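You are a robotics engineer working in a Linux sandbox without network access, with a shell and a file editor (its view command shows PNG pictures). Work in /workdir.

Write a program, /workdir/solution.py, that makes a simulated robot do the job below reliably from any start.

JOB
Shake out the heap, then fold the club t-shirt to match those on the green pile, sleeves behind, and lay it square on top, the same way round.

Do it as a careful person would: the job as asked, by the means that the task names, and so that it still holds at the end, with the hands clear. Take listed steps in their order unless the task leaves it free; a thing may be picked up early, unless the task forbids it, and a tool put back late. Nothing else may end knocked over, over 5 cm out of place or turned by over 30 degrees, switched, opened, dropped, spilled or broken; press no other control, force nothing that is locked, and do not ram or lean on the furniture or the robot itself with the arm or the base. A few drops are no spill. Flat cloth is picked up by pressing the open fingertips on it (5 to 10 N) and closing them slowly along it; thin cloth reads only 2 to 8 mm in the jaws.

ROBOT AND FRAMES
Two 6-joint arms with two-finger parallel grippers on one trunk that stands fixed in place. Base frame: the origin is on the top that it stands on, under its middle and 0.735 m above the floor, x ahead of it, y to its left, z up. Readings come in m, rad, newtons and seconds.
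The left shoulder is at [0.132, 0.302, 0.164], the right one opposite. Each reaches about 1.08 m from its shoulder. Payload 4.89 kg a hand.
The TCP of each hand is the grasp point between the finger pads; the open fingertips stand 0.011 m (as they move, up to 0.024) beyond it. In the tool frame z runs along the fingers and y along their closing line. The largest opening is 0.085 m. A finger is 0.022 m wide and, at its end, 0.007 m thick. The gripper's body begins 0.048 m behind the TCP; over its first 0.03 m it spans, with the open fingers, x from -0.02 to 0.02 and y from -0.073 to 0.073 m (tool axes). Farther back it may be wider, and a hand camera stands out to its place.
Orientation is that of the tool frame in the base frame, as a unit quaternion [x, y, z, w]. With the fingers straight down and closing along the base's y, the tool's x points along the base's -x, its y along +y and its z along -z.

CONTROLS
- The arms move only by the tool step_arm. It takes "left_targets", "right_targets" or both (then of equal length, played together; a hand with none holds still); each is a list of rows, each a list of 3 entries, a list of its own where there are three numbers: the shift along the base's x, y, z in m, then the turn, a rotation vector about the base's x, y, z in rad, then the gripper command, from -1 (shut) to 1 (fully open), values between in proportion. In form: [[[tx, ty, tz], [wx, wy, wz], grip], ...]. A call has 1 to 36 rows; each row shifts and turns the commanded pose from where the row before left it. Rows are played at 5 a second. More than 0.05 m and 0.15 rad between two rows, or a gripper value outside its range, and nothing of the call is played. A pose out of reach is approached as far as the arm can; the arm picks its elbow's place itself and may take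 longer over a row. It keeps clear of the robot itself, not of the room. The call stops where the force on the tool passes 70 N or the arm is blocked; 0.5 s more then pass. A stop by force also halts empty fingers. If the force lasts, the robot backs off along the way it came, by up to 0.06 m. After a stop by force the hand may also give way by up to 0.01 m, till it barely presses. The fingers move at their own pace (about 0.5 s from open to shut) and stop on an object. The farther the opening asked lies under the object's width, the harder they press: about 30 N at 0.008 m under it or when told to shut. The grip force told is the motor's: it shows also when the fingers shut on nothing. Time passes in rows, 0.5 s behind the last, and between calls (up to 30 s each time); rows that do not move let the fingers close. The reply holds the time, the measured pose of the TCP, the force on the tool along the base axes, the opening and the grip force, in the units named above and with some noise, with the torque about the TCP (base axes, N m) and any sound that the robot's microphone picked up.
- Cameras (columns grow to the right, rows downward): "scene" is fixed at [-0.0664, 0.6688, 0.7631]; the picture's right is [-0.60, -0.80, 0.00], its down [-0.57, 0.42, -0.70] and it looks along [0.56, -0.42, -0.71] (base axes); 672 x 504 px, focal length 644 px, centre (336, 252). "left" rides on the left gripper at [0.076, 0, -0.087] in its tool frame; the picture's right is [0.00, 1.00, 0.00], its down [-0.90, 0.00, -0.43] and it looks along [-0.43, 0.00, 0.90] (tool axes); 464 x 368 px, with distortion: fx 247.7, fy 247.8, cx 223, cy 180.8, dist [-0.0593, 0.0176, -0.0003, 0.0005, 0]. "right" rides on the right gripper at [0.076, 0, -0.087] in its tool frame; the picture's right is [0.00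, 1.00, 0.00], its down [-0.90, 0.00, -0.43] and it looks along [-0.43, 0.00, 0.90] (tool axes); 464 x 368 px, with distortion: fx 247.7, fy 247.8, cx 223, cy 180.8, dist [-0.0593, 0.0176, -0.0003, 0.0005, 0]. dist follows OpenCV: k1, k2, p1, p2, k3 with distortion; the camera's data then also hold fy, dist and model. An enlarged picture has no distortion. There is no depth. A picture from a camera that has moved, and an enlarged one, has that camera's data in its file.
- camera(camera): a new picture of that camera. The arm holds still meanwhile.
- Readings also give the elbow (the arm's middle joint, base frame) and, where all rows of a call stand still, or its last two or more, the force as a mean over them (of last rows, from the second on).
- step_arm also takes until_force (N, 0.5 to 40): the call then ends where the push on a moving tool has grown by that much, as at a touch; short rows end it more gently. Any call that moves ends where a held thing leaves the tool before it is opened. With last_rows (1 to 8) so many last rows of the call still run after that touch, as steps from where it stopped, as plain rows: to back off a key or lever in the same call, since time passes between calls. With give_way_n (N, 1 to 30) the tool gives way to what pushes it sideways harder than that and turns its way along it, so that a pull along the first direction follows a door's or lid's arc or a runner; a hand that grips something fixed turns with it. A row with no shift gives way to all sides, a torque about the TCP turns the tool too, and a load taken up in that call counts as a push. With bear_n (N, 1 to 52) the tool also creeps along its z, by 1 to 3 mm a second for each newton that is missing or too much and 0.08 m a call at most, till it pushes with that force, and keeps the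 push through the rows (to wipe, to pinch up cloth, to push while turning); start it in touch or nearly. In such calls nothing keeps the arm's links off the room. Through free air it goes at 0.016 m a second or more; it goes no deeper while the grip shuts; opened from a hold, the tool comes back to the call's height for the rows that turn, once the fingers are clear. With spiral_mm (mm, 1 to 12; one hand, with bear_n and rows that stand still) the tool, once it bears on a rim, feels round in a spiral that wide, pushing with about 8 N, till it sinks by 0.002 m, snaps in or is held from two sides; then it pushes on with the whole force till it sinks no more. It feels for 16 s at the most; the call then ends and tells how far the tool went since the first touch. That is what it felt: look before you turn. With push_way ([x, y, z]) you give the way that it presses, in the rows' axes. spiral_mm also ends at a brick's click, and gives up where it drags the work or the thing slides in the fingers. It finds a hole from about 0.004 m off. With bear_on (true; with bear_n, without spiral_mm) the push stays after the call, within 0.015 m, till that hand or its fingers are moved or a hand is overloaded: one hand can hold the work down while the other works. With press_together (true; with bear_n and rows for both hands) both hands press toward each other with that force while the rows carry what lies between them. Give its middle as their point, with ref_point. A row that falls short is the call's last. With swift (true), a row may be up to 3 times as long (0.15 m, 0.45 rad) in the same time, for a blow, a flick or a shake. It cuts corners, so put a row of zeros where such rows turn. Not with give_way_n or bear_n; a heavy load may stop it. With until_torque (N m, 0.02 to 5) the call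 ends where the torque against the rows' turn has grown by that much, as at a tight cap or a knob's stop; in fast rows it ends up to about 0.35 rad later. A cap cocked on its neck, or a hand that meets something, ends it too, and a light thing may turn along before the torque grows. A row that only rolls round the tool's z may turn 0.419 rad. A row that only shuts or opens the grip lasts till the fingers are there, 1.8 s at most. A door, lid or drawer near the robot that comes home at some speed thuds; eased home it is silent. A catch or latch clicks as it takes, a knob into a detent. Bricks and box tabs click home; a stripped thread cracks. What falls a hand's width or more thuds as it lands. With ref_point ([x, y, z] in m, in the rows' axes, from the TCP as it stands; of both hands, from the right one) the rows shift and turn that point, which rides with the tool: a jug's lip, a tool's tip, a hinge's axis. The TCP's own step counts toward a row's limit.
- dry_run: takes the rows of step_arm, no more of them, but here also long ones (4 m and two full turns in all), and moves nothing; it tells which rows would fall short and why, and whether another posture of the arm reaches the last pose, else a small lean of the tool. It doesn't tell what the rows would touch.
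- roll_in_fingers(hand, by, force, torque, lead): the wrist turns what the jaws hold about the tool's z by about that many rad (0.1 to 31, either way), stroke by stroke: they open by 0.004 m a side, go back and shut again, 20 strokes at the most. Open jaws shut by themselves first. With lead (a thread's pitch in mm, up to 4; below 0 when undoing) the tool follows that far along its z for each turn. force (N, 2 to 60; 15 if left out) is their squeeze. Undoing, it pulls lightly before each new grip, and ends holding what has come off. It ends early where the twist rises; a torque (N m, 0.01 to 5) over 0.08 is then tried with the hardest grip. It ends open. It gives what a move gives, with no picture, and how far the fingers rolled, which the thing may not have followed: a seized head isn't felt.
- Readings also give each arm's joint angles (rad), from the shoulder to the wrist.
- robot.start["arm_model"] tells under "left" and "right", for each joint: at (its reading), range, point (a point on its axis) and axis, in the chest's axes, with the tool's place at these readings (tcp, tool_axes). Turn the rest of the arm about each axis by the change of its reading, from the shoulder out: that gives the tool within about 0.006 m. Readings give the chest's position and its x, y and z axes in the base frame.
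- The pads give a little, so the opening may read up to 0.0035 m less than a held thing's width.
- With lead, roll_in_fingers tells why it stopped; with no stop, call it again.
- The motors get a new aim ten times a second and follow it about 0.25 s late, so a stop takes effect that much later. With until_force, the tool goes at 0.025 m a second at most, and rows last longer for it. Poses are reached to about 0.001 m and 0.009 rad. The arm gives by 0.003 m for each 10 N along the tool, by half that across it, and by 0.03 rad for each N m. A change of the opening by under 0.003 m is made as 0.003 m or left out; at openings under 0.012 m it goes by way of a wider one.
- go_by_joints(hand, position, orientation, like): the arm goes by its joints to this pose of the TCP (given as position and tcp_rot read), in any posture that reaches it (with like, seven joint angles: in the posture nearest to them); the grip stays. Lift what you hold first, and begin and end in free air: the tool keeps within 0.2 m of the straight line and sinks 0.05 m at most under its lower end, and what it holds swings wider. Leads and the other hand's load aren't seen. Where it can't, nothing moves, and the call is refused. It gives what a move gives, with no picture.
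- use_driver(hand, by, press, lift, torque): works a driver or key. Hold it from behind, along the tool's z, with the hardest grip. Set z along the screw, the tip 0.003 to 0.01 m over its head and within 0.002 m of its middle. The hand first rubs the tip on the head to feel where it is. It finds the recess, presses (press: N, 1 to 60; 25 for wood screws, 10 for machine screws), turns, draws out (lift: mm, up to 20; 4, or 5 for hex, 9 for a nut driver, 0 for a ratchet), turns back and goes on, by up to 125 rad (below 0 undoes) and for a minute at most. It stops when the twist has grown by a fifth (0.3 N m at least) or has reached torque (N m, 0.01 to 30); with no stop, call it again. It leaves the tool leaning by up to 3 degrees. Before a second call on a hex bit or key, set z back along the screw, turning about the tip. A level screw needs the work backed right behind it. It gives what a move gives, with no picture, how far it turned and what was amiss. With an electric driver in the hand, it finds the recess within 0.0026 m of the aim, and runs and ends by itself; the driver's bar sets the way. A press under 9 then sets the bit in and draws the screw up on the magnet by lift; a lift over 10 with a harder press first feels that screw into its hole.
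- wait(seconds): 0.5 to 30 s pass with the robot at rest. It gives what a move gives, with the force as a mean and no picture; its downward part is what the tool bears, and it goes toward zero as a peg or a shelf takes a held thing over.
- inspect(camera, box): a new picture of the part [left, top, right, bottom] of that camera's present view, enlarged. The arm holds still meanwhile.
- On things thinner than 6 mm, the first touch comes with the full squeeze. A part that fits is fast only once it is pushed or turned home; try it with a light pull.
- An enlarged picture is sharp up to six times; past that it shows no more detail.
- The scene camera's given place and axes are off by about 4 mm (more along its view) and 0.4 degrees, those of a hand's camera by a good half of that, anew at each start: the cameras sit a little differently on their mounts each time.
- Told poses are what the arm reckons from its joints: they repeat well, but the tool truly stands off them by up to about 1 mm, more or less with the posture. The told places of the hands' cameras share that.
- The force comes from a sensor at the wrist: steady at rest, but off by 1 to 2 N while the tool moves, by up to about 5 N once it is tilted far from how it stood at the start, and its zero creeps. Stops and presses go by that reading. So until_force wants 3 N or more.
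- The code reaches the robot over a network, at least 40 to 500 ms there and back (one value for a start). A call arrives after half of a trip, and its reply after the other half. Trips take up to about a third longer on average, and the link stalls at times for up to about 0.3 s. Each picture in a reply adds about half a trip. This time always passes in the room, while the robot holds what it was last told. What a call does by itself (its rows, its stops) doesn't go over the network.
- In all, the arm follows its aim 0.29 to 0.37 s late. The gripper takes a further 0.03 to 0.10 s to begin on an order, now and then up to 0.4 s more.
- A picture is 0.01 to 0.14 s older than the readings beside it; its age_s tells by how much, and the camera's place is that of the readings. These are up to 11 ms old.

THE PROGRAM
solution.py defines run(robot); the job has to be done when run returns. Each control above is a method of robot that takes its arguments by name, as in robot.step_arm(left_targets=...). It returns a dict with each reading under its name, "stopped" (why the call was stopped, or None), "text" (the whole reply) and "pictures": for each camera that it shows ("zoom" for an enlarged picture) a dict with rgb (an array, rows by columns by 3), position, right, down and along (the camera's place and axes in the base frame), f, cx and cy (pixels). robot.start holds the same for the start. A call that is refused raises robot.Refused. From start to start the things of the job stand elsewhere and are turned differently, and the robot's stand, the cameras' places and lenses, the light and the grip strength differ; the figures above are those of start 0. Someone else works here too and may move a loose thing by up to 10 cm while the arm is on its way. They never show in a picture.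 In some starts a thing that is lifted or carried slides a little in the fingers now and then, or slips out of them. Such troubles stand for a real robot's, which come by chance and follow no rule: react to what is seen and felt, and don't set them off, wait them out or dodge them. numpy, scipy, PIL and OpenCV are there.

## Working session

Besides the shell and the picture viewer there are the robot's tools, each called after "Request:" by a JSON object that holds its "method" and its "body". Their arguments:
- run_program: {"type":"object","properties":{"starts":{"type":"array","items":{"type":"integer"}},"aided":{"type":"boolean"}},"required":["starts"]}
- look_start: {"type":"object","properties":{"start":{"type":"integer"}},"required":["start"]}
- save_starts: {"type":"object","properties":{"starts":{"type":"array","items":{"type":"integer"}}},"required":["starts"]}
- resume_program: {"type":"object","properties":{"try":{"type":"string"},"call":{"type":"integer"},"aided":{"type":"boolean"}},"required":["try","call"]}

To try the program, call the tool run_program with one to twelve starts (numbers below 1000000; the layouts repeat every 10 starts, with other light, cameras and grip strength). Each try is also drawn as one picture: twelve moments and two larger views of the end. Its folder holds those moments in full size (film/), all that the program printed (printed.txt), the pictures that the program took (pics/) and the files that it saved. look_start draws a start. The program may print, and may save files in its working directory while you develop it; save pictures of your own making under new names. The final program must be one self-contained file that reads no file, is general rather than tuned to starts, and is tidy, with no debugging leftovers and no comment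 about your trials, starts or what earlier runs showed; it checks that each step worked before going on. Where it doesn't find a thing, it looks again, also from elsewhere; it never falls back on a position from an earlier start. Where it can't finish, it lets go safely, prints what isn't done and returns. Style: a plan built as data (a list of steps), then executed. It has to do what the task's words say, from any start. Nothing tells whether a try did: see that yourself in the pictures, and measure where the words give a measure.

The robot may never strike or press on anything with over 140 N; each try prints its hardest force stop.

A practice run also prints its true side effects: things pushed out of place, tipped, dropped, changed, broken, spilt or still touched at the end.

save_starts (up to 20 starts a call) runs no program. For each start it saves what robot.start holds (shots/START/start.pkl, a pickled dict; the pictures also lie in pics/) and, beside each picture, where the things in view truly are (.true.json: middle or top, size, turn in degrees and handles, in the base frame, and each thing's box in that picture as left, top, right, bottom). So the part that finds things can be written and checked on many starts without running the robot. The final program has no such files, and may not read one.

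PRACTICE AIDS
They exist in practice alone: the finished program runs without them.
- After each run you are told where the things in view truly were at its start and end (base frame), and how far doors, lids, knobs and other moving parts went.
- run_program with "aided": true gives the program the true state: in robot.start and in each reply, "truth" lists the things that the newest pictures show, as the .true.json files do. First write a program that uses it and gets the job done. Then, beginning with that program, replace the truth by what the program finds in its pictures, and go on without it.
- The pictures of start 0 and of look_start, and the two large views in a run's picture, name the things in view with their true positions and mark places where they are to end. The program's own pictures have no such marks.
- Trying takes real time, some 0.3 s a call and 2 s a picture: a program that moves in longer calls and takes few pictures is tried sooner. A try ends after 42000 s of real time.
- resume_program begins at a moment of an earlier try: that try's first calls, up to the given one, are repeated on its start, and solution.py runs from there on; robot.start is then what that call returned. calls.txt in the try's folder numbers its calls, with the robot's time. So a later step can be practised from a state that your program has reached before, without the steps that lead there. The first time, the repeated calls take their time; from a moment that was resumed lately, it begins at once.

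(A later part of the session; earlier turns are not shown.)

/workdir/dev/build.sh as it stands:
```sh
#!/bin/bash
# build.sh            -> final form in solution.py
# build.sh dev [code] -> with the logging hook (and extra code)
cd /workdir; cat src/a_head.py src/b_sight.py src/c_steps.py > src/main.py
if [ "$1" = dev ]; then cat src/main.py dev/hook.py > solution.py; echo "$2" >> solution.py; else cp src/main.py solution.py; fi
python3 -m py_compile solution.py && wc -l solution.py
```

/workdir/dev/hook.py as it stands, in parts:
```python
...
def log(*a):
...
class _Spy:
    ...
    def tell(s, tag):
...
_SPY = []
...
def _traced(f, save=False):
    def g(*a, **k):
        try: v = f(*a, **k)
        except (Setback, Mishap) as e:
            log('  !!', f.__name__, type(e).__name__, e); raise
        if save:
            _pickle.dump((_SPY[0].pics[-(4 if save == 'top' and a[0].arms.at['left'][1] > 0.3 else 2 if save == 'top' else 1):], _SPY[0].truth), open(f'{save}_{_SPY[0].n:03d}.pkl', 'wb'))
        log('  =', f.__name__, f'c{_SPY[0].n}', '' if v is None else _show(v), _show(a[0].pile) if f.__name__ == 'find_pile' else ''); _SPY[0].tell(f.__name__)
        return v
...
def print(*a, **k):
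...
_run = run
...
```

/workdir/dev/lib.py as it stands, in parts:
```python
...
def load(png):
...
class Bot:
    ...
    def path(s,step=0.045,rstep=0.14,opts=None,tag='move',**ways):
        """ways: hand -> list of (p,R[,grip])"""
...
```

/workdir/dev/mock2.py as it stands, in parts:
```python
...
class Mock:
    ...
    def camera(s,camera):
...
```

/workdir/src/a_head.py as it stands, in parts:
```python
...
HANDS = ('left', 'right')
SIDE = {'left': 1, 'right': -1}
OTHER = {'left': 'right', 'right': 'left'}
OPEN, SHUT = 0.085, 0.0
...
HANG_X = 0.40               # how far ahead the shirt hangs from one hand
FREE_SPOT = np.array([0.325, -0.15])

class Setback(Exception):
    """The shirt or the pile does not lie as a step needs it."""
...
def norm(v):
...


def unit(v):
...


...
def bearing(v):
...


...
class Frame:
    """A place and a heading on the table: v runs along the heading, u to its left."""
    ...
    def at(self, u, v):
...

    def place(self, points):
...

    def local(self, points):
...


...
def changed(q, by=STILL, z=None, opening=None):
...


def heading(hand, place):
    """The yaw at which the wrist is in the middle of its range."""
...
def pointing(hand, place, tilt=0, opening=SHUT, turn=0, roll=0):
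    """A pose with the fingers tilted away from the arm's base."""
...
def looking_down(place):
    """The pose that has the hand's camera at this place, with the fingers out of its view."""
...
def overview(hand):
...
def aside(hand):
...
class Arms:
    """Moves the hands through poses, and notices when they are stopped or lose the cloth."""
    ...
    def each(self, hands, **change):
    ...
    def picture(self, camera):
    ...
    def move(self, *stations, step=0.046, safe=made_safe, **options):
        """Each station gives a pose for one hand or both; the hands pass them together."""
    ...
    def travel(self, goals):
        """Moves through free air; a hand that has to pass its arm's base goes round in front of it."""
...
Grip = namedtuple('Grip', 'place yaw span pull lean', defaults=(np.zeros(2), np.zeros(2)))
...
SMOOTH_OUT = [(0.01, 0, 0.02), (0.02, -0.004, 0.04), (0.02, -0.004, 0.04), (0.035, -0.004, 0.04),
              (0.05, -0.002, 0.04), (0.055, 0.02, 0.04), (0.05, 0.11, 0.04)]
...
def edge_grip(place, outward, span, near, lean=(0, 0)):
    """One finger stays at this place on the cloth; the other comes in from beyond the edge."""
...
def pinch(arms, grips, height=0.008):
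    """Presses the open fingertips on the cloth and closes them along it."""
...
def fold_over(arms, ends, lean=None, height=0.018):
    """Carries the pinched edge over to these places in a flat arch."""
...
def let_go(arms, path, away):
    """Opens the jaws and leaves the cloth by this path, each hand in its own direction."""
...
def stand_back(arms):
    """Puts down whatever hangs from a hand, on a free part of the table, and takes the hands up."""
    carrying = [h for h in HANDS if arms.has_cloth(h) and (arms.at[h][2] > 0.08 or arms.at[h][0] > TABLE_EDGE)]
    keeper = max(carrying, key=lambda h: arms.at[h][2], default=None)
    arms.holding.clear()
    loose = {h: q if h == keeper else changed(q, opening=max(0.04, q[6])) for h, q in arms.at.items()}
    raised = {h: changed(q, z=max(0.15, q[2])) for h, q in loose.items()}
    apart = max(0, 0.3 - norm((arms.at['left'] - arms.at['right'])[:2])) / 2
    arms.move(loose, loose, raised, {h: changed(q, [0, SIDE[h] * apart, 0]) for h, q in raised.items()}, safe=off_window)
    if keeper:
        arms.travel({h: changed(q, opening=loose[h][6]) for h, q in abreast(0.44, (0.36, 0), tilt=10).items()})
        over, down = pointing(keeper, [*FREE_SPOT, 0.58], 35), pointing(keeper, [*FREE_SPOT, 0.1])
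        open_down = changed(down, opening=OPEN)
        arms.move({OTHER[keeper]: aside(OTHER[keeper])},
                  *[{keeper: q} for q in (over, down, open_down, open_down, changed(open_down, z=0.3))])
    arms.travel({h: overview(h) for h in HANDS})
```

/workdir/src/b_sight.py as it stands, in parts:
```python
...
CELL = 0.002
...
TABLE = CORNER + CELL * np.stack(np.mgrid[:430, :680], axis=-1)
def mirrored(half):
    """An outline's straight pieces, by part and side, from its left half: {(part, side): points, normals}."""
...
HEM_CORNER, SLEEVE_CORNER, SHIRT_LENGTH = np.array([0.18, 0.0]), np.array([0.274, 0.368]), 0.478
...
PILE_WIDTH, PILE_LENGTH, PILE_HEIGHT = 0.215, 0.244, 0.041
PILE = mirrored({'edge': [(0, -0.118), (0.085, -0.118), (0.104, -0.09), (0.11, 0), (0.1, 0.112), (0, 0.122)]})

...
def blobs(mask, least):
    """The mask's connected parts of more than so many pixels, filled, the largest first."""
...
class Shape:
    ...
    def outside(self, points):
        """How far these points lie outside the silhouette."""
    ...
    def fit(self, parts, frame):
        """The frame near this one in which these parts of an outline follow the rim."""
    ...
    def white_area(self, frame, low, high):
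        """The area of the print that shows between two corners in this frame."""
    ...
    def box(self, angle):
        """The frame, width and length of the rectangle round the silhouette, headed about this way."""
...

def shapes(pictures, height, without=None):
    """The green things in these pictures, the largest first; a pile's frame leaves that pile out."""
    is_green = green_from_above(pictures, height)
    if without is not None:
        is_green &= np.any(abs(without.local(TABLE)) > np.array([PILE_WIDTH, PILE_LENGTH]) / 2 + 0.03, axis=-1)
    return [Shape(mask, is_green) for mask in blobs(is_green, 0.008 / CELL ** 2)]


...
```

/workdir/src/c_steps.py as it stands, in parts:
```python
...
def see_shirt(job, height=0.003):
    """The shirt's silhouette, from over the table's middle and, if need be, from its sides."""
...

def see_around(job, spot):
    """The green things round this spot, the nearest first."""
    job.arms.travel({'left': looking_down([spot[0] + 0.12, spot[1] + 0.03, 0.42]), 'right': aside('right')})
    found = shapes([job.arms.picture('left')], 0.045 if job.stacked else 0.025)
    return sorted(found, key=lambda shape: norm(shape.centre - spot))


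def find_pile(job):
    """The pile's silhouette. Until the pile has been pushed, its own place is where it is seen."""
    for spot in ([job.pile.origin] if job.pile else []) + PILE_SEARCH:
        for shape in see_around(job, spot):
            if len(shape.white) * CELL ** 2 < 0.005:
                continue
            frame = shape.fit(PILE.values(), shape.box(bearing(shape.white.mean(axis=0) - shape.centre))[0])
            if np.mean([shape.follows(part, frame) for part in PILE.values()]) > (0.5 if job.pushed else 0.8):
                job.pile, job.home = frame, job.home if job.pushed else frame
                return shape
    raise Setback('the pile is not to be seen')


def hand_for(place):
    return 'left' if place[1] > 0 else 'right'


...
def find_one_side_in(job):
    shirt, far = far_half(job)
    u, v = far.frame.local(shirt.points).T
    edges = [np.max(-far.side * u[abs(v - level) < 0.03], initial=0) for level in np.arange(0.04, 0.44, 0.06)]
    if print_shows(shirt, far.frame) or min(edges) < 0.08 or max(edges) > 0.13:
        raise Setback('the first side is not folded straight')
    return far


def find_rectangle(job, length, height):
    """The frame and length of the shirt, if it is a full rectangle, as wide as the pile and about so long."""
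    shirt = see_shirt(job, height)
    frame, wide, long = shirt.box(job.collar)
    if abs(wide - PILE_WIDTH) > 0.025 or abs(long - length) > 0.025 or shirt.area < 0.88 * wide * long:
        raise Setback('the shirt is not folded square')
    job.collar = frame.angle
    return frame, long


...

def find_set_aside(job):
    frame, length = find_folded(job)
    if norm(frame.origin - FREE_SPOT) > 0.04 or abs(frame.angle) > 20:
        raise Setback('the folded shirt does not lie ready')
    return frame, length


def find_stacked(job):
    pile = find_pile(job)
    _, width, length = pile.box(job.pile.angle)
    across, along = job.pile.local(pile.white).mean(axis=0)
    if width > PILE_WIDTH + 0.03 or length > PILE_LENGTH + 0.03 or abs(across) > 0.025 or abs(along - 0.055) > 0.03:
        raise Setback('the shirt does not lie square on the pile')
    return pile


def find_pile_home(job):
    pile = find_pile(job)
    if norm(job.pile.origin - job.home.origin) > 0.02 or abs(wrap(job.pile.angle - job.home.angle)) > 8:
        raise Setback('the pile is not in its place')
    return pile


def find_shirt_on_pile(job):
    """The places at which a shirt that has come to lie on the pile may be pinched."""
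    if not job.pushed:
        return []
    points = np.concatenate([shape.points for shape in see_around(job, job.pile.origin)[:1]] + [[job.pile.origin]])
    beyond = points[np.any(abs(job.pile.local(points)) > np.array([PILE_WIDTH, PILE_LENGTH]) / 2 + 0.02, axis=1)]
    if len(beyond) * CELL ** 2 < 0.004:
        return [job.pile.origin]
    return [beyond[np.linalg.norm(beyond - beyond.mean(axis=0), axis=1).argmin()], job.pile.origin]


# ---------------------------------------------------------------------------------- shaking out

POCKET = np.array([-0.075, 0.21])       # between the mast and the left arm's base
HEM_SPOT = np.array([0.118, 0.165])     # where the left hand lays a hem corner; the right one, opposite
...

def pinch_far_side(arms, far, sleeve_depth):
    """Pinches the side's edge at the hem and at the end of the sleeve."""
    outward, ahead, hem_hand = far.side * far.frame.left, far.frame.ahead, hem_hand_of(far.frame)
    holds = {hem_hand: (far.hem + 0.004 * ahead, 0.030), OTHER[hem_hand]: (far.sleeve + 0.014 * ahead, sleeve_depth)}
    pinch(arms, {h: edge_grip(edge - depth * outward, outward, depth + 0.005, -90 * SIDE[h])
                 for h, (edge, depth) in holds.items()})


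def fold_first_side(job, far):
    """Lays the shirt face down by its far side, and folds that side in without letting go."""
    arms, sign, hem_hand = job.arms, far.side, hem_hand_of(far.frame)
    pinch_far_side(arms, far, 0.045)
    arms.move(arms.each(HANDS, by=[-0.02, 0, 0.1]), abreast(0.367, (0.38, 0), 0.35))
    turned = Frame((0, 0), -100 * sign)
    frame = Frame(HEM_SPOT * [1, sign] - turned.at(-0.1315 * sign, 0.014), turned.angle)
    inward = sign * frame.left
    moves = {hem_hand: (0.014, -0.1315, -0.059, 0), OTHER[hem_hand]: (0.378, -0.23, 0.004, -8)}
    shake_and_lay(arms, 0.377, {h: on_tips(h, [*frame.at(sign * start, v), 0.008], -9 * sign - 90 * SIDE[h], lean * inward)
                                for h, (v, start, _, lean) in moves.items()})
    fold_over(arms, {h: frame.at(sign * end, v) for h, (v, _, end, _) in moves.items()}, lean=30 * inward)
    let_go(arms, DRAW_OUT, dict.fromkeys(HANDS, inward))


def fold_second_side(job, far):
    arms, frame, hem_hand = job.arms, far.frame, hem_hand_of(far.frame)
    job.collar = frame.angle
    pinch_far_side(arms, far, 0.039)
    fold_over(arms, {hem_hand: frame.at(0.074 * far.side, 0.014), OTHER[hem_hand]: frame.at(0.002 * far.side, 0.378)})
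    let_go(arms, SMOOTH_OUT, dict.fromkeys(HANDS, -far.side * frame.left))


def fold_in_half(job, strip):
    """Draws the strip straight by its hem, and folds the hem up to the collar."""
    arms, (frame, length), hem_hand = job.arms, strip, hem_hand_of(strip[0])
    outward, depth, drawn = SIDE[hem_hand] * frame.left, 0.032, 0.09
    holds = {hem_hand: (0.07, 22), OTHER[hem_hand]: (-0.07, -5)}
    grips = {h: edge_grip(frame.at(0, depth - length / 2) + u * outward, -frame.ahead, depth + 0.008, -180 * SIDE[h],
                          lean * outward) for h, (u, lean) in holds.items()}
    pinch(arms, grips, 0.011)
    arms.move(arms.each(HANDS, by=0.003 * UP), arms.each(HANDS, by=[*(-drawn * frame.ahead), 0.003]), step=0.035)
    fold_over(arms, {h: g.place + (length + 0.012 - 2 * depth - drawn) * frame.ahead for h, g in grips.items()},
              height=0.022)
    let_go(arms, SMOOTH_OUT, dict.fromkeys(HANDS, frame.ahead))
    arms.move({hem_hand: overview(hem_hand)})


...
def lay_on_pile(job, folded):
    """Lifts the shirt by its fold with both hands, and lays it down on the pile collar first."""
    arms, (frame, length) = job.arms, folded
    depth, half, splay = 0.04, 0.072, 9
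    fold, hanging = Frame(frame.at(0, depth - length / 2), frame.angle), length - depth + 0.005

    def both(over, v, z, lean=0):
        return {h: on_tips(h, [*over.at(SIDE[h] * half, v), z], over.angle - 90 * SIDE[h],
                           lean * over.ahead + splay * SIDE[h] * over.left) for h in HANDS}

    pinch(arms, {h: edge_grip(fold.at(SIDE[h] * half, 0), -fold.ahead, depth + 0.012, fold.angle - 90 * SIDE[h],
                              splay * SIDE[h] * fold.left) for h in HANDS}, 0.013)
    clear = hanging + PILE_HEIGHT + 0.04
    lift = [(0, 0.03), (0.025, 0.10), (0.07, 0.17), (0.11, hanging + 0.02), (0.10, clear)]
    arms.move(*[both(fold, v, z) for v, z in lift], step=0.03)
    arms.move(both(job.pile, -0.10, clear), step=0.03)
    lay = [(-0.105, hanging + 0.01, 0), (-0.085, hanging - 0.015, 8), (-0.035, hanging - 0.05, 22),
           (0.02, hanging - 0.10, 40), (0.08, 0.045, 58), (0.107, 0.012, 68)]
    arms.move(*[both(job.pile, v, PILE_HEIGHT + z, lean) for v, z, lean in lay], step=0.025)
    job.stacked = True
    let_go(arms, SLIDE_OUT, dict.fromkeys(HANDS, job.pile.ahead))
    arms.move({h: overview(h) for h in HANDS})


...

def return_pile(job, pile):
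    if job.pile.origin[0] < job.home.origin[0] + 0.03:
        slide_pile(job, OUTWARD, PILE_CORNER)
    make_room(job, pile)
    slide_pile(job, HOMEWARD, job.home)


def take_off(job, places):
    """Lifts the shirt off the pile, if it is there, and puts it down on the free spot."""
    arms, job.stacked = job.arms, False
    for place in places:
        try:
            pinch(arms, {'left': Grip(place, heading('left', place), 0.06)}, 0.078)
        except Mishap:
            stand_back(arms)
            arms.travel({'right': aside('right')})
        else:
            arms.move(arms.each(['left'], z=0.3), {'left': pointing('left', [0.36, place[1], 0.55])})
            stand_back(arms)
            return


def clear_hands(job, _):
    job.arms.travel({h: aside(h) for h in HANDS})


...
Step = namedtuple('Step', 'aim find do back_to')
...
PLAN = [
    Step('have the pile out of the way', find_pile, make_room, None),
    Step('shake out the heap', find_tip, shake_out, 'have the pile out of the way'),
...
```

```bash
cd /workdir; cp -r src dev/src_023; python3 - <<'EOF'
import re
def sub(f,a,b):
    s=open(f).read(); assert s.count(a)==1,(a,s.count(a)); open(f,'w').write(s.replace(a,b))
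A,B,C='src/a_head.py','src/b_sight.py','src/c_steps.py'
sub(A,"norm((arms.at['left'] - arms.at['right'])[:2])) / 2","norm((raised['left'] - raised['right'])[:3])) / 2")
sub(A,"over, down = pointing(keeper, [*FREE_SPOT, 0.58], 35), pointing(keeper, [*FREE_SPOT, 0.1])","over, down = pointing(keeper, [*DROP_SPOT, 0.58], 35), pointing(keeper, [*DROP_SPOT, 0.1])")
sub(A,"FREE_SPOT = np.array([0.325, -0.15])","WAITING_SPOT = np.array([0.325, -0.15])     # where the folded shirt waits for the pile\nDROP_SPOT = np.array([0.30, -0.18])         # where a shirt is put down for a new beginning")
sub(B,"""def shapes(pictures, height, without=None):""","""def beyond_pile(pile, points):
    \"\"\"How far these points lie outside the rectangle of a pile with this frame.\"\"\"
    return np.max(abs(pile.local(points)) - np.array([PILE_WIDTH, PILE_LENGTH]) / 2, axis=-1)


def shapes(pictures, height, without=None):""")
sub(B,"is_green &= np.any(abs(without.local(TABLE)) > np.array([PILE_WIDTH, PILE_LENGTH]) / 2 + 0.03, axis=-1)","is_green &= beyond_pile(without, TABLE) > 0.03")
sub(B,"blobs(is_green, 0.008 / CELL ** 2)","blobs(is_green, 0.004 / CELL ** 2)")
s=open(C).read().replace('FREE_SPOT','WAITING_SPOT'); open(C,'w').write(s)
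sub(C,'''def see_around(job, spot):
    """The green things round this spot, the nearest first."""
    job.arms.travel({'left': looking_down([spot[0] + 0.12, spot[1] + 0.03, 0.42]), 'right': aside('right')})
    found = shapes([job.arms.picture('left')], 0.045 if job.stacked else 0.025)
    return sorted(found, key=lambda shape: norm(shape.centre - spot))
''','''def see_around(job, spot, sides=(0.03,)):
    """The green things round this spot, the nearest first, from so far to its left."""
    pictures = []
    for side in sides:
        job.arms.travel({'left': looking_down([spot[0] + 0.12, spot[1] + side, 0.42]), 'right': aside('right')})
        pictures.append(job.arms.picture('left'))
    return sorted(shapes(pictures, 0.05 if job.stacked else 0.025), key=lambda shape: norm(shape.centre - spot))
''')
sub(C,"""            frame = shape.fit(PILE.values(), shape.box(bearing(shape.white.mean(axis=0) - shape.centre))[0])
""","""            angle = job.pile.angle if job.pushed else bearing(shape.white.mean(axis=0) - shape.centre)
            frame = shape.fit(PILE.values(), shape.box(angle)[0])
""")
sub(C,'''def hand_for(place):''','''def lies_apart(job):
    """Whether the shirt is to be seen clear of the pile."""
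    try:
        return beyond_pile(job.pile, see_shirt(job).rim).min() > 0.036
    except Setback:
        return False


def find_bare_pile(job):
    if job.pushed and not lies_apart(job):
        raise Setback('the shirt is not clear of the pile')
    return find_pile(job)


def hand_for(place):''')
sub(C,"min(edges) < 0.08 or","min(edges) < 0.07 or")
a=open(C).read(); i=a.index('def find_rectangle'); j=a.index('def find_set_aside')
open(C,'w').write(a[:i]+'''def find_rectangle(job, length, height, full):
    """The shirt's silhouette, frame and length, if it fills a rectangle as wide as the pile and about so long."""
    shirt = see_shirt(job, height)
    frame, wide, long = shirt.box(job.collar)
    if abs(wide - PILE_WIDTH) > 0.025 or abs(long - length) > 0.025 or shirt.area < full * wide * long:
        raise Setback('the shirt is not folded square')
    job.collar = frame.angle
    return shirt, frame, long


def find_strip(job):
    """The frame that runs from the middle of the hem through the middle of the chest, and the length."""
    shirt, frame, length = find_rectangle(job, SHIRT_LENGTH - 0.012, 0.008, 0.82)
    along = frame.local(shirt.points)[:, 1] + length / 2
    hem, chest = (shirt.points[abs(along - level) < 0.02].mean(axis=0) for level in (0.04, 0.39))
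    return Frame(hem + 0.04 * unit(hem - chest), bearing(chest - hem)), length


def find_folded(job):
    return find_rectangle(job, PILE_LENGTH - 0.006, 0.012, 0.88)[1:]


'''+a[j:])
a=open(C).read(); i=a.index('def find_stacked'); j=a.index('def find_pile_home')
open(C,'w').write(a[:i]+'''def find_stacked(job):
    """Looks down both sides of the pile, to see that the shirt's edges and its print lie right."""
    for shirt in see_around(job, job.pile.origin, (-0.1, 0.1))[:1]:
        whole_print = shirt.white_area(job.pile, (-0.1, -0.05), (0.1, 0.11)) > 0.008
        if (whole_print and beyond_pile(job.pile, shirt.rim).max() < 0.018
                and norm(job.pile.local(shirt.white).mean(axis=0) - PRINT_PLACE) < 0.02):
            return shirt
    raise Setback('the shirt does not lie square on the pile')


'''+a[j:])
a=open(C).read(); i=a.index('def find_shirt_on_pile'); j=a.index('# ---------------------------------------------------------------------------------- shaking out')
open(C,'w').write(a[:i]+'''def find_shirt_on_pile(job):
    """The grips to try on a shirt that has come to lie on the pile or against it."""
    if not job.pushed or lies_apart(job):
        return []
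    pile, yaw = job.pile, heading('left', job.pile.origin)
    grips = [edge_grip(pile.at(0, 0.075), pile.ahead, 0.06, yaw), Grip(pile.origin, yaw, 0.08)]
    for shape in see_around(job, pile.origin)[:1]:
        beside = shape.points[beyond_pile(pile, shape.points) > 0.05]
        if len(beside) * CELL ** 2 > 0.003:
            grips.insert(0, Grip(beside[shape.outside(beside).argmin()], yaw, 0.06))
    return grips


'''+a[j:])
sub(B,"PILE = mirrored(","PRINT_PLACE = np.array([0.0, 0.032])        # of the shirt on top, in the pile's frame\nPILE = mirrored(")
a=open(C).read(); i=a.index('def take_off'); j=a.index('def clear_hands')
open(C,'w').write(a[:i]+'''def take_off(job, grips):
    """Lifts the shirt off the pile by the first grip that holds, and puts it down apart."""
    arms, job.stacked = job.arms, False
    for grip in grips:
        try:
            arms.travel({'left': pointing('left', [*grip.place, 0.3], opening=OPEN), 'right': aside('right')})
            pinch(arms, {'left': grip}, 0.07)
            arms.move(arms.each(['left'], z=0.3), {'left': pointing('left', [0.36, grip.place[1], 0.55])})
        except Mishap:
            stand_back(arms)
        else:
            stand_back(arms)
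            return


'''+a[j:])
sub(C,"Step('have the pile out of the way', find_pile, make_room, None)","Step('have the pile out of the way', find_bare_pile, make_room, 'take the shirt off the pile')")
sub(C,"""def pinch_far_side(""","""# Where the grips at hem and sleeve are put down, from the shirt's middle toward the side they come from.
# The hem's flaps are folded wider than the chest's, so that they stay shut when the shirt is lifted.
FIRST_FLAP, SECOND_FLAP = (0.03, -0.012), (0.055, 0.002)


def pinch_far_side(""")
sub(C,"""{hem_hand: (0.014, -0.1315, -0.059, 0), OTHER[hem_hand]: (0.378, -0.23, 0.004, -8)}""","""{hem_hand: (0.014, -0.1315, -FIRST_FLAP[0], 0), OTHER[hem_hand]: (0.378, -0.23, -FIRST_FLAP[1], -8)}""")
sub(C,"""    fold_over(arms, {hem_hand: frame.at(0.074 * far.side, 0.014), OTHER[hem_hand]: frame.at(0.002 * far.side, 0.378)})
    let_go(arms, SMOOTH_OUT, dict.fromkeys(HANDS, -far.side * frame.left))
""","""    fold_over(arms, {hem_hand: frame.at(SECOND_FLAP[0] * far.side, 0.017),
                     OTHER[hem_hand]: frame.at(SECOND_FLAP[1] * far.side, 0.378)})
    inward = -far.side * frame.left
    let_go(arms, SMOOTH_OUT, {hem_hand: 0.8 * inward, OTHER[hem_hand]: inward})
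""")
sub(C,"SIDE[hem_hand] * frame.left, 0.032, 0.09","SIDE[hem_hand] * frame.left, HEM_DEPTH, 0.09")
sub(C,"FIRST_FLAP, SECOND_FLAP = (0.03, -0.012), (0.055, 0.002)","FIRST_FLAP, SECOND_FLAP = (0.03, -0.012), (0.055, 0.002)\nHEM_DEPTH = 0.045")
sub(C,"{hem_hand: (0.07, 22), OTHER[hem_hand]: (-0.07, -5)}","{hem_hand: (0.062, 24), OTHER[hem_hand]: (-0.062, -7)}")
sub(C,"frame.at(0, depth - length / 2) + u * outward","frame.at(0, depth) + u * outward")
sub(C,"(length + 0.012 - 2 * depth - drawn)","(length + 0.008 - 2 * depth - drawn)")
sub(C,"let_go(arms, SMOOTH_OUT, dict.fromkeys(HANDS, frame.ahead))","let_go(arms, SMOOTH_OUT, dict.fromkeys(HANDS, 1.25 * frame.ahead))")
sub(C,"""    lay = [(-0.105, hanging + 0.01, 0), (-0.085, hanging - 0.015, 8), (-0.035, hanging - 0.05, 22),
           (0.02, hanging - 0.10, 40), (0.08, 0.045, 58), (0.107, 0.012, 68)]""","""    lay = [(-0.108, hanging + 0.01, 0), (-0.088, hanging - 0.015, 8), (-0.038, hanging - 0.05, 22),
           (0.017, hanging - 0.10, 40), (0.077, 0.045, 58), (0.103, 0.012, 68)]""")
sub(C,"""def return_pile(job, pile):
""","""def return_pile(job, pile):
""")
EOF
sed -n 60,120p dev/mock2.py; cat /tmp/msb.py
```

```text
            for im,h in ((s.shirt,0.005),(moved(m,s.pile_map,s.pile0,pile),0.045 if job.stacked else 0.025)):
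                c=((p['position']+w*((h-p['position'][2])/np.minimum(w[...,2],-1e-3))[...,None])[...,:2]-m.CORNER)/m.CELL
                k=cv2.remap(im,c[...,1].astype('f4'),c[...,0].astype('f4'),cv2.INTER_NEAREST); p['rgb'][k==1]=(25,70,45); p['rgb'][k==2]=230
            v,u=np.indices(p['rgb'].shape[:2]); p['rgb'][(v>220)&(abs(u-p['cx'])>85)|(v>340)]=30
        r['pictures']={camera:p}; return r
def setup(n,diag,flip):
    m=module(); r=Mock(m,n); R='/workdir/runs/'
    top=lambda g:picture_map(m,pickle.load(open(sorted(glob.glob(R+g))[0],'rb'))[0]); M=(lambda im:mirror(m,im)) if flip else (lambda im:im)
    p,T=pickle.load(open(sorted(glob.glob(R+'022*/pile_*.pkl'))[0],'rb')); r.pile0=m.Frame((0.057,0.632),2); r.pile_map=picture_map(m,[p],0.025,r.pile0.origin)
    T=[t for t in pickle.load(open(R+f'006_start{n}/truth.pkl','rb')) if isinstance(t,dict) and 'folded' in t.get('name','')] if 0 else None
    r.pile=m.Frame(*[((0.057,0.632),2),((0.007,0.645),19),((0.014,0.645),14),((0.061,0.662),-1),((0.056,0.651),1),((0.015,0.676),1),((0.11,0.658),2),((0.012,0.671),4),((0.016,0.643),20),((0.077,0.65),3)][n%10])
    r.shirt=picture_map(m,[load(R+f'006_start{n}/pics/002_left.png')],0.01,np.array([0.3,0.45]))
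    half=top('014_start0/top_*half.pkl'); hf=m.Frame((0.2,-0.118),-97)
    after=dict(shake_out=[top(f'011_start{d}/top_*diag.pkl') for d in diag],lay_flat=[M(top('011_start0/top_036*')),M(top('011_start0/top_049*'))],fold_first_side=[M(top('014_start0/top_*near.pkl'))],
      fold_second_side=[M(top('014_start0/top_*far.pkl'))],fold_in_half=[M(half)],set_aside=[moved(m,half,hf,m.Frame(m.FREE_SPOT,2))],lay_on_pile=[half*0])
    r.job=[]
    def wrap(f):
        def g(job,x):
            r.tag=f.__name__; r.hang=0.47; f(job,x); L=after.get(f.__name__); r.tag+='+'
            if L: r.shirt=L.pop(0) if len(L)>1 else L[0]
        return g
    m.PLAN[:]=[s._replace(do=wrap(s.do)) for s in m.PLAN]
    J=m.Job.__init__
    def init(self,robot): J(self,robot); r.job.append(self)
    m.Job.__init__=init
    H=m.hand_over
    def ho(*a): H(*a); r.hang=0.54
    m.hand_over=ho
    return m,r
if __name__=='__main__':
    n,diag,flip=int(sys.argv[1]),sys.argv[2],int(sys.argv[3]); os.makedirs(f'/tmp/mock{n}',exist_ok=True); os.chdir(f'/tmp/mock{n}')
    if os.path.exists('log.txt'): os.remove('log.txt')
    m,r=setup(n,diag,flip); m.run(r); print('sim time',r.t)
# stand_back from every call of a mock run
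import sys,os,copy; sys.path.insert(0,'/workdir/dev')
import mock2,numpy as np
os.makedirs('/tmp/mocks',exist_ok=True); os.chdir('/tmp/mocks')
m,r=mock2.setup(int(sys.argv[1]),sys.argv[2],int(sys.argv[3]))
play=m.Arms.play; busy=[0]
def p(self,rows,**o):
    v=play(self,rows,**o)
    if not busy[0] and any(self.at[h][6]<0.08 or self.at[h][2]<0.2 for h in m.HANDS):
        busy[0]=1; keep=(copy.deepcopy(r.q),dict(r.o),r.t,r.tag,dict(self.at),set(self.holding),self.reply)
        r.tag='SB:'+r.tag+str(r.calls)
        try: m.stand_back(self)
        except Exception as e: sys.stdout.write(f'{r.tag} {e!r}\n')
        r.q,r.o,r.t,r.tag,self.at,self.holding,self.reply=keep; r.reply(); busy[0]=0
    return v
m.Arms.play=p; m.run(r)
```

```bash
cd /workdir; sed -i 's/m.FREE_SPOT/m.WAITING_SPOT/; s/m=module(); r=Mock(m,n);/m=module(); m.PRINT_PLACE[1]=0.05; r=Mock(m,n);/' dev/mock2.py; cat >> dev/hook.py <<'EOF'
LAYOUTS = [(.057,.632),(.007,.645),(.014,.645),(.061,.662),(.056,.651),(.015,.676),(.11,.658),(.012,.671),(.016,.643),(.077,.65)]
def _variant(robot):
    return int(abs(robot.start['pictures']['left']['cx']) * 1000)
EOF
dev/build.sh dev ""; python3 dev/mock2.py 0 0 0; python3 dev/mock2.py 1 3 1; grep -A2 "= find_strip" /tmp/mock1/log.txt | cut -c1-200
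```

```text
1218 solution.py
MOCK shake_out near {'left.cam-shoulder': 0.022} l:[-.075,.21,.04] r:[.314,-.222,.04]
Cannot turn it over and fold one side in yet: the shirt does not lie flat.
MOCK fold_in_half near {'L.box-R.cam': 0.018} l:[.313,.123,.029] r:[.181,.144,.031]
MOCK fold_in_half near {'L.box-R.cam': 0.024} l:[.309,.096,.029] r:[.176,.118,.031]
MOCK fold_in_half near {'L.box-R.cam': 0.024} l:[.323,.185,.032] r:[.191,.207,.034]
MOCK fold_in_half near {'L.box-R.cam': 0.024} l:[.264,-.191,.044] r:[.129,-.17,.046]
The shirt lies folded on the pile.
real 18 calls 135
sim time 323.79999999999995
MOCK shake_out near {'left.cam-shoulder': 0.022} l:[-.075,.21,.04] r:[.314,-.222,.04]
Cannot turn it over and fold one side in yet: the shirt does not lie flat.
MOCK fold_in_half near {'L.cam-R.box': 0.018} l:[.181,-.144,.031] r:[.313,-.123,.029]
MOCK fold_in_half near {'L.cam-R.box': 0.024} l:[.176,-.118,.031] r:[.309,-.096,.029]
MOCK fold_in_half near {'L.cam-R.box': 0.024} l:[.191,-.207,.034] r:[.323,-.185,.032]
MOCK fold_in_half near {'L.cam-R.box': 0.024} l:[.129,.17,.046] r:[.264,.191,.044]
The shirt lies folded on the pile.
real 17 calls 135
sim time 319.6000000000001
  = find_strip c72 (F([.247,-.152],99.2) .463) 
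[c73 12s 175.4] 27r  l:[.181,-.144,.031][-171,-7,-1] F[.0,.0,.0] o0.053 r:[.313,-.123,.029][189,24,4] F[.0,.0,.0] o0.053
[c74 12s 177.8] 8r bear_n  l:[.176,-.118,.031][-171,-7,-1] F[.0,.0,.0] o0.004 r:[.309,-.096,.029][189,24,4] F[.0,.0,.0] o0.004
```

```bash
cd /workdir; sed -i 's/{hem_hand: (0.062, 24), OTHER\[hem_hand\]: (-0.062, -7)}/{hem_hand: (0.065, 24), OTHER[hem_hand]: (-0.065, -8)}/' src/c_steps.py
cat >> dev/hook.py <<'EOF'
def _layout(robot):
    P = [t['centre'] for t in robot.start.get('truth') or [] if 'folded' in t['name']]
    return None if not P else int(np.argmin([norm(np.array(l) - max(P, key=lambda c: c[2])[:2]) for l in LAYOUTS]))
def _snap(names):
    """Pictures after chosen moves of a step: {function name: {move count: cameras}}"""
    import sys
    move, count = Arms.move, {}
    def m(self, *a, **k):
        move(self, *a, **k)
        f = sys._getframe(1).f_code.co_name; count[f] = count.get(f, 0) + 1
        for c in names.get(f, {}).get(count[f], ()):
            self.robot.camera(camera=c); log('    snap', f, c); _SPY[0].tell('snap')
    Arms.move = m
EOF
cat > /tmp/extra.py <<'EOF'
TIME_ALLOWED = 480
def DEV(robot):
    global FIRST_FLAP, SECOND_FLAP
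    if _variant(robot) % 2: FIRST_FLAP, SECOND_FLAP = (0.015, -0.012), (0.045, 0.002)
    log('variant', FIRST_FLAP, SECOND_FLAP)
    if not hasattr(robot.raw, 'probe'): _snap({'lay_on_pile': {2: ('scene',)}})
    _run(robot)
EOF
dev/build.sh dev "$(cat /tmp/extra.py)"; python3 dev/mock2.py 0 0 0; python3 dev/mock2.py 1 3 1; grep variant /tmp/mock[01]/log.txt; python3 /tmp/msb.py 1 0 0 | cut -c1-150 | head -20
```

```text
1237 solution.py
MOCK shake_out near {'left.cam-shoulder': 0.022} l:[-.075,.21,.04] r:[.314,-.222,.04]
Cannot turn it over and fold one side in yet: the shirt does not lie flat.
The shirt lies folded on the pile.
real 17 calls 135
sim time 323.59999999999997
MOCK shake_out near {'left.cam-shoulder': 0.022} l:[-.075,.21,.04] r:[.314,-.222,.04]
Cannot turn it over and fold one side in yet: the shirt does not lie flat.
The shirt lies folded on the pile.
real 16 calls 135
sim time 319.6000000000001
/tmp/mock0/log.txt:variant (0.03, -0.012) (0.055, 0.002)
/tmp/mock1/log.txt:variant (0.03, -0.012) (0.055, 0.002)
MOCK shake_out near {'left.cam-shoulder': 0.022} l:[-.075,.21,.04] r:[.314,-.222,.04]
Cannot turn it over and fold one side in yet: the shirt does not lie flat.
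MOCK SB:fold_in_half204 left err 0.043 jump 0.13 l:[.326,.264,.15] r:[.187,.128,.15]
MOCK SB:fold_in_half207 near {'L.hand-R.cam': 0.022, 'L.box-R.cam': 0.019, 'L.knuckle-R.cam': 0.024} l:[.267,-.113,.15] r:[.126,-.247,.15]
MOCK SB:fold_in_half210 near {'L.hand-R.cam': 0.019, 'L.knuckle-R.cam': 0.023, 'L.box-R.cam': 0.021} l:[.257,-.175,.154] r:[.116,-.309,.156]
The shirt lies folded on the pile.
real 36 calls 361
```

```bash
cd /workdir; python3 - <<'EOF'
def sub(f,a,b):
    s=open(f).read(); assert s.count(a)==1,(a,s.count(a)); open(f,'w').write(s.replace(a,b))
A='src/a_head.py'
sub(A,"""    apart = max(0, 0.3 - norm((raised['left'] - raised['right'])[:3])) / 2
    arms.move(loose, loose, raised, {h: changed(q, [0, SIDE[h] * apart, 0]) for h, q in raised.items()}, safe=off_window)
""","""    gap = (raised['left'] - raised['right'])[:3]
    apart = max(0, 0.3 - norm(gap)) / 2 * unit(gap * [1, 1, 0])
    arms.move(loose, loose, raised, {h: changed(q, SIDE[h] * apart + [abs(apart[0]), 0, 0]) for h, q in raised.items()},
              safe=off_window)
    for h in HANDS:
        if not keeper and SIDE[h] * gap[0] > abs(gap[1]):
            arms.travel({h: overview(h)})
""")
EOF
sed -i "s/_variant(robot) % 2/(_layout(robot) or 0) % 2/" /tmp/extra.py
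dev/build.sh dev "$(cat /tmp/extra.py)"; python3 /tmp/msb.py 1 0 0 | cut -c1-150 | head -20 &  python3 /tmp/msb.py 0 3 1 | cut -c1-150 | head -20; wait
```

```text
1242 solution.py
MOCK shake_out near {'left.cam-shoulder': 0.022} l:[-.075,.21,.04] r:[.314,-.222,.04]
Cannot turn it over and fold one side in yet: the shirt does not lie flat.
MOCK SB:fold_in_half198 near {'L.w2-R.upper': 0.012, 'L.hand-R.upper': 0.007} l:[.177,-.157,.15] r:[.473,-.109,.15]
MOCK SB:fold_in_half198 near {'L.w2-R.upper': 0.015, 'L.hand-R.upper': 0.01} r:[.413,-.17,.385]
MOCK SB:fold_in_half206 right err 0.005 jump 0.13 l:[.187,-.22,.15] r:[.484,-.172,.15]
MOCK SB:fold_in_half206 near {'L.w2-R.upper': -0.026, 'L.hand-R.upper': -0.032, 'L.box-R.upper': 0.008} l:[.187,-.22,.15] r:[.484,-.172,.15]
MOCK SB:fold_in_half206 near {'L.w2-R.upper': -0.023, 'L.hand-R.upper': -0.029, 'L.box-R.upper': 0.009} r:[.413,-.17,.385]
MOCK SB:fold_in_half206 near {'L.hand-R.upper': 0.024} l:[.413,.17,.385]
The shirt lies folded on the pile.
real 36 calls 366
MOCK shake_out near {'left.cam-shoulder': 0.022} l:[-.075,.21,.04] r:[.314,-.222,.04]
Cannot turn it over and fold one side in yet: the shirt does not lie flat.
MOCK SB:fold_in_half200 near {'L.upper-R.w2': 0.013, 'L.upper-R.hand': 0.007} l:[.473,.109,.15] r:[.177,.157,.15]
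MOCK SB:fold_in_half200 near {'L.upper-R.w2': 0.016, 'L.upper-R.hand': 0.01} l:[.413,.17,.385]
MOCK SB:fold_in_half208 left err 0.005 jump 0.13 l:[.484,.172,.15] r:[.187,.22,.15]
MOCK SB:fold_in_half208 near {'L.upper-R.w2': -0.025, 'L.upper-R.hand': -0.031, 'L.upper-R.box': 0.008} l:[.484,.172,.15] r:[.187,.22,.15]
MOCK SB:fold_in_half208 near {'L.upper-R.w2': -0.023, 'L.upper-R.hand': -0.028, 'L.upper-R.box': 0.009} l:[.413,.17,.385]
MOCK SB:fold_in_half208 near {'L.upper-R.hand': 0.025} r:[.413,-.17,.385]
The shirt lies folded on the pile.
real 36 calls 368
```

```bash
cd /workdir; python3 - <<'EOF'
def sub(f,a,b):
    s=open(f).read(); assert s.count(a)==1,(a,s.count(a)); open(f,'w').write(s.replace(a,b))
A='src/a_head.py'
s=open(A).read(); i=s.index("    gap = (raised['left']"); j=s.index("    if keeper:")
open(A,'w').write(s[:i]+"""    apart = np.clip(0.3 - norm((raised['left'] - raised['right'])[:3]), 0, 0.06)
    arms.move(loose, loose, raised, {h: changed(q, [0, SIDE[h] * apart / 2, 0]) for h, q in raised.items()},
              safe=off_window)
"""+s[j:])
sub(A,"""changed(open_down, z=0.3))])
    arms.travel({h: overview(h) for h in HANDS})""","""changed(open_down, z=0.3))])
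    for h in sorted(HANDS, key=lambda h: SIDE[h] * arms.at[h][1]):
        arms.travel({h: overview(h)})""")
EOF
dev/build.sh dev "$(cat /tmp/extra.py)"; python3 /tmp/msb.py 1 0 0 | cut -c1-190 | head -20 &  python3 /tmp/msb.py 0 3 1 | cut -c1-190 | head -20; wait
```

```text
1239 solution.py
MOCK shake_out near {'left.cam-shoulder': 0.022} l:[-.075,.21,.04] r:[.314,-.222,.04]
Cannot turn it over and fold one side in yet: the shirt does not lie flat.
MOCK SB:fold_in_half248 right err 0.008 jump 0.13 l:[.187,-.177,.15] r:[.326,-.215,.15]
MOCK SB:fold_in_half252 near {'L.cam-R.box': 0.023} l:[.126,.199,.15] r:[.267,.162,.15]
MOCK SB:fold_in_half256 near {'L.cam-R.box': 0.016, 'L.cam-R.hand': 0.021} l:[.116,.261,.156] r:[.257,.223,.154]
The shirt lies folded on the pile.
real 39 calls 437
MOCK shake_out near {'left.cam-shoulder': 0.022} l:[-.075,.21,.04] r:[.314,-.222,.04]
Cannot turn it over and fold one side in yet: the shirt does not lie flat.
MOCK SB:fold_in_half248 left err 0.008 jump 0.13 l:[.326,.215,.15] r:[.187,.177,.15]
MOCK SB:fold_in_half252 near {'L.hand-R.cam': 0.022, 'L.box-R.cam': 0.018} l:[.267,-.162,.15] r:[.126,-.199,.15]
MOCK SB:fold_in_half256 near {'L.hand-R.cam': 0.018, 'L.box-R.cam': 0.016} l:[.257,-.223,.154] r:[.116,-.261,.156]
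The shirt lies folded on the pile.
real 40 calls 437
```

Request:
{"method": "run_program", "body": {"starts": [26,27,28,29,30,31], "aided": true}}

```text
start 26: the program ran to its end; ended at 413 s after 155 calls; force stops 0; side effects: none; picture: runs/024_start26/film.png
truly, at the start (base frame, m): green club t-shirt middle [0.294, 0.443, 0.03], its own corners (two of the hem, then the upper outer ends) [[0.252, 0.375, 0.002], [0.318, 0.425, 0.005], [0.373, 0.408, 0.001], [0.193, 0.415, 0.001]], the middle of its top edge [0.344, 0.531, 0.009], 18% lying open
truly, at the end (base frame, m): green club t-shirt middle [0.116, 0.654, 0.057], its own corners (two of the hem, then the upper outer ends) [[0.054, 0.573, 0.063], [0.014, 0.724, 0.054], [0.088, 0.644, 0.068], [0.064, 0.67, 0.048]], the middle of its top edge [0.005, 0.651, 0.043], 28% lying open
Cannot turn it over and fold one side in yet: the shirt does not lie flat.
Cannot lay the shirt flat yet: no side of the shirt lies open.
The shirt lies folded on the pile.
real 3808 calls 155

start 27: the program ran to its end; ended at 460 s after 174 calls; force stops 0; side effects: none; picture: runs/024_start27/film.png
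truly, at the start (base frame, m): green club t-shirt middle [0.296, 0.457, 0.03], its own corners (two of the hem, then the upper outer ends) [[0.329, 0.53, 0.002], [0.27, 0.472, 0.005], [0.214, 0.483, 0.001], [0.393, 0.496, 0.001]], the middle of its top edge [0.255, 0.364, 0.009], 18% lying open
truly, at the end (base frame, m): green club t-shirt middle [0.015, 0.666, 0.055], its own corners (two of the hem, then the upper outer ends) [[-0.08, 0.59, 0.043], [-0.081, 0.727, 0.049], [-0.023, 0.642, 0.059], [-0.017, 0.692, 0.047]], the middle of its top edge [-0.091, 0.669, 0.043], 30% lying open
Cannot turn it over and fold one side in yet: the shirt does not lie flat.
Cannot lay the shirt flat yet: no side of the shirt lies open.
Cannot turn it over and fold one side in yet: the shirt does not lie open and face up.
The shirt lies folded on the pile.
real 4121 calls 174

start 28: the program ran to its end; ended at 534 s after 211 calls; force stops 0; side effects: none; picture: runs/024_start28/film.png
truly, at the start (base frame, m): green club t-shirt middle [0.301, 0.453, 0.03], its own corners (two of the hem, then the upper outer ends) [[0.381, 0.458, 0.002], [0.302, 0.483, 0.005], [0.285, 0.537, 0.001], [0.383, 0.386, 0.001]], the middle of its top edge [0.201, 0.444, 0.009], 18% lying open
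truly, at the end (base frame, m): green club t-shirt middle [0.026, 0.643, 0.056], its own corners (two of the hem, then the upper outer ends) [[-0.049, 0.555, 0.047], [-0.076, 0.655, 0.066], [-0.001, 0.597, 0.059], [-0.021, 0.649, 0.067]], the middle of its top edge [-0.075, 0.609, 0.05], 26% lying open
Cannot turn it over and fold one side in yet: the shirt does not lie flat.
Cannot turn it over and fold one side in yet: the shirt does not lie flat.
Cannot turn it over and fold one side in yet: the shirt does not lie open and face up.
Failed to slide the pile back: the pile did not follow the hand.
Failed to slide the pile back: the pile did not follow the hand.
Not done: slide the pile back; take the hands clear
real 4342 calls 211

start 29: the program ran to its end; ended at 332 s after 134 calls; force stops 0; side effects: none; picture: runs/024_start29/film.png
truly, at the start (base frame, m): green club t-shirt middle [0.289, 0.452, 0.03], its own corners (two of the hem, then the upper outer ends) [[0.228, 0.505, 0.002], [0.267, 0.432, 0.005], [0.241, 0.381, 0.001], [0.278, 0.557, 0.001]], the middle of its top edge [0.367, 0.388, 0.009], 18% lying open
truly, at the end (base frame, m): green club t-shirt middle [0.085, 0.646, 0.057], its own corners (two of the hem, then the upper outer ends) [[0.0, 0.566, 0.045], [-0.02, 0.7, 0.049], [0.055, 0.623, 0.064], [0.043, 0.683, 0.058]], the middle of its top edge [-0.019, 0.649, 0.043], 26% lying open
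Failed to shake out the heap: the cloth slipped from the fingers.
The shirt lies folded on the pile.
real 2926 calls 134

start 30: the program ran to its end; ended at 522 s after 188 calls; force stops 0; side effects: none; picture: runs/024_start30/film.png
truly, at the start (base frame, m): green club t-shirt middle [0.289, 0.454, 0.03], its own corners (two of the hem, then the upper outer ends) [[0.239, 0.517, 0.002], [0.264, 0.437, 0.005], [0.229, 0.392, 0.001], [0.298, 0.558, 0.001]], the middle of its top edge [0.354, 0.376, 0.009], 17% lying open
truly, at the end (base frame, m): green club t-shirt middle [0.063, 0.63, 0.057], its own corners (two of the hem, then the upper outer ends) [[-0.023, 0.574, 0.053], [-0.042, 0.665, 0.059], [0.029, 0.611, 0.047], [0.024, 0.633, 0.055]], the middle of its top edge [-0.043, 0.641, 0.044], 27% lying open
Failed to lay the shirt flat: the hands did not have a side of the shirt.
Cannot lay the shirt flat yet: no side of the shirt lies open.
Failed to shake out the heap: the cloth slipped from the fingers.
Cannot turn it over and fold one side in yet: the shirt does not lie open and face up.
Not done: take the hands clear
real 4538 calls 188

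start 31: the program ran to its end; ended at 402 s after 135 calls; force stops 0; side effects: none; picture: runs/024_start31/film.png
truly, at the start (base frame, m): green club t-shirt middle [0.296, 0.457, 0.03], its own corners (two of the hem, then the upper outer ends) [[0.335, 0.527, 0.002], [0.271, 0.474, 0.005], [0.216, 0.489, 0.001], [0.396, 0.489, 0.001]], the middle of its top edge [0.249, 0.367, 0.009], 17% lying open
truly, at the end (base frame, m): green club t-shirt middle [0.009, 0.642, 0.056], its own corners (two of the hem, then the upper outer ends) [[-0.073, 0.567, 0.045], [-0.1, 0.666, 0.054], [-0.033, 0.607, 0.051], [-0.037, 0.644, 0.063]], the middle of its top edge [-0.1, 0.607, 0.044], 28% lying open
Cannot turn it over and fold one side in yet: the shirt does not lie flat.
The shirt lies folded on the pile.
real 3614 calls 135
```

```bash
cd /workdir; cat > dev/res.py <<'EOF'
# res.py RUN STAGE(stacked|end|strip|half|park) -> montage;  prints key numbers
import sys,glob,re,subprocess,pickle,numpy as np
sys.path.insert(0,'/workdir/src'); import main as M
run,stage=sys.argv[1:3]; args=[]
for d in sorted(glob.glob(f'/workdir/runs/{run}_start*')):
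    L=open(d+'/log.txt').read()
    key={'stacked':r'lay_on_pile','strip':'fold_second_side','half':'fold_in_half','park':'set_aside','near':'fold_first_side','flat':'lay_flat','diag':'shake_out'}.get(stage)
    kind='pile' if stage in('stacked','end') else 'top'
    F=sorted(glob.glob(f'{d}/{kind}_*.pkl'))
    if key: fs=[next((f for f in F if int(f[-7:-4])>int(c)),None) for c in re.findall(rf'= {key} c(\d+)',L)]
    else: fs=F[-1:]
    for f in filter(None,fs):
        P,T=pickle.load(open(f,'rb')); a=f
        pl=[t for t in T or [] if 'folded' in t['name']]; sh=[t for t in T or [] if 'club' in t['name']]
        if kind=='pile' and pl and sh:
            t=max(pl,key=lambda t:t['centre'][2]); fr=M.Frame(t['centre'][:2],t['yaw']-90); s=sh[0]; a+=':%s,%s'%tuple(fr.origin)
            c=fr.local(np.array(s['corners'])[:,:2]); o=fr.local(np.array(s['own_corners'])[:,:2])
            print(f[-20:],re.findall(r'variant (.*)',L),'corners',(c[np.lexsort((c[:,0],c[:,1]>0))]*1000).round().astype(int).tolist(),'hem',(o[:2]*1000).round().astype(int).tolist(),'neck',(fr.local(s['neck'][:2])*1000).round(),'top',s['top_z'],'open',s['lies_open'])
        args.append(a)
big=stage in('strip','near','flat','diag')
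subprocess.run(['python3','/workdir/dev/crop.py',*(sys.argv[3:5] or (['3','450'] if len(args)<=6 else ['4','360'])),'0.36' if stage in('flat','diag') else '0.27' if big else '0.17','0.05' if kind=='pile' else '0.008',*args])
EOF
python3 - <<'EOF'
s=open('/workdir/dev/hook.py').read()
s=s.replace("(_SPY[0].pics[-(4 if save == 'top' and a[0].arms.at['left'][1] > 0.3 else 2 if save == 'top' else 1):]","(_SPY[0].pics[n0:]").replace("        try: v = f(*a, **k)","        n0 = len(_SPY[0].pics)\n        try: v = f(*a, **k)")
open('/workdir/dev/hook.py','w').write(s)
EOF
python3 dev/res.py 024 end; python3 dev/res.py 024 stacked
```

```text
start26/pile_154.pkl ['(0.03, -0.012) (0.055, 0.002)'] corners [[-96, -104], [117, -95], [-106, 111], [98, 127]] hem [[-73, -54], [80, -86]] neck [  7. -99.] top 0.085 open 0.28
start27/pile_173.pkl ['(0.03, -0.012) (0.055, 0.002)'] corners [[-83, -124], [113, -104], [-107, 107], [104, 108]] hem [[-65, -95], [72, -84]] neck [ 15. -99.] top 0.073 open 0.3
start28/pile_208.pkl ['(0.03, -0.012) (0.055, 0.002)'] corners [[-103, -81], [105, -88], [-99, 116], [95, 126]] hem [[-55, -83], [48, -73]] neck [  5. -88.] top 0.082 open 0.26
start29/pile_133.pkl ['(0.03, -0.012) (0.055, 0.002)'] corners [[-93, -92], [107, -101], [-113, 108], [103, 120]] hem [[-71, -77], [65, -86]] neck [ 14. -89.] top 0.079 open 0.26
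start30/pile_185.pkl ['(0.03, -0.012) (0.055, 0.002)'] corners [[-101, -96], [111, -109], [-104, 103], [105, 114]] hem [[-50, -82], [42, -96]] neck [ 18. -98.] top 0.079 open 0.27
start31/pile_134.pkl ['(0.03, -0.012) (0.055, 0.002)'] corners [[-98, -112], [110, -112], [-95, 112], [100, 110]] hem [[-41, -101], [61, -93]] neck [   6. -113.] top 0.076 open 0.28
start26/pile_134.pkl ['(0.03, -0.012) (0.055, 0.002)'] corners [[-96, -104], [117, -94], [-107, 110], [97, 129]] hem [[-73, -54], [80, -86]] neck [  8. -98.] top 0.084 open 0.29
start27/pile_153.pkl ['(0.03, -0.012) (0.055, 0.002)'] corners [[-82, -125], [113, -104], [-107, 106], [103, 108]] hem [[-66, -96], [71, -85]] neck [  15. -100.] top 0.073 open 0.3
start28/pile_141.pkl ['(0.03, -0.012) (0.055, 0.002)'] corners [[-103, -82], [105, -89], [-99, 115], [95, 126]] hem [[-55, -83], [48, -74]] neck [  5. -89.] top 0.083 open 0.25
start29/pile_113.pkl ['(0.03, -0.012) (0.055, 0.002)'] corners [[-93, -92], [106, -103], [-105, 115], [104, 119]] hem [[-72, -77], [64, -87]] neck [ 14. -90.] top 0.08 open 0.27
start30/pile_167.pkl ['(0.03, -0.012) (0.055, 0.002)'] corners [[-101, -96], [112, -108], [-103, 103], [105, 114]] hem [[-50, -81], [43, -95]] neck [ 19. -98.] top 0.079 open 0.27
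start31/pile_115.pkl ['(0.03, -0.012) (0.055, 0.002)'] corners [[-98, -111], [110, -113], [-94, 113], [101, 110]] hem [[-42, -101], [61, -93]] neck [   5. -112.] top 0.076 open 0.28
```

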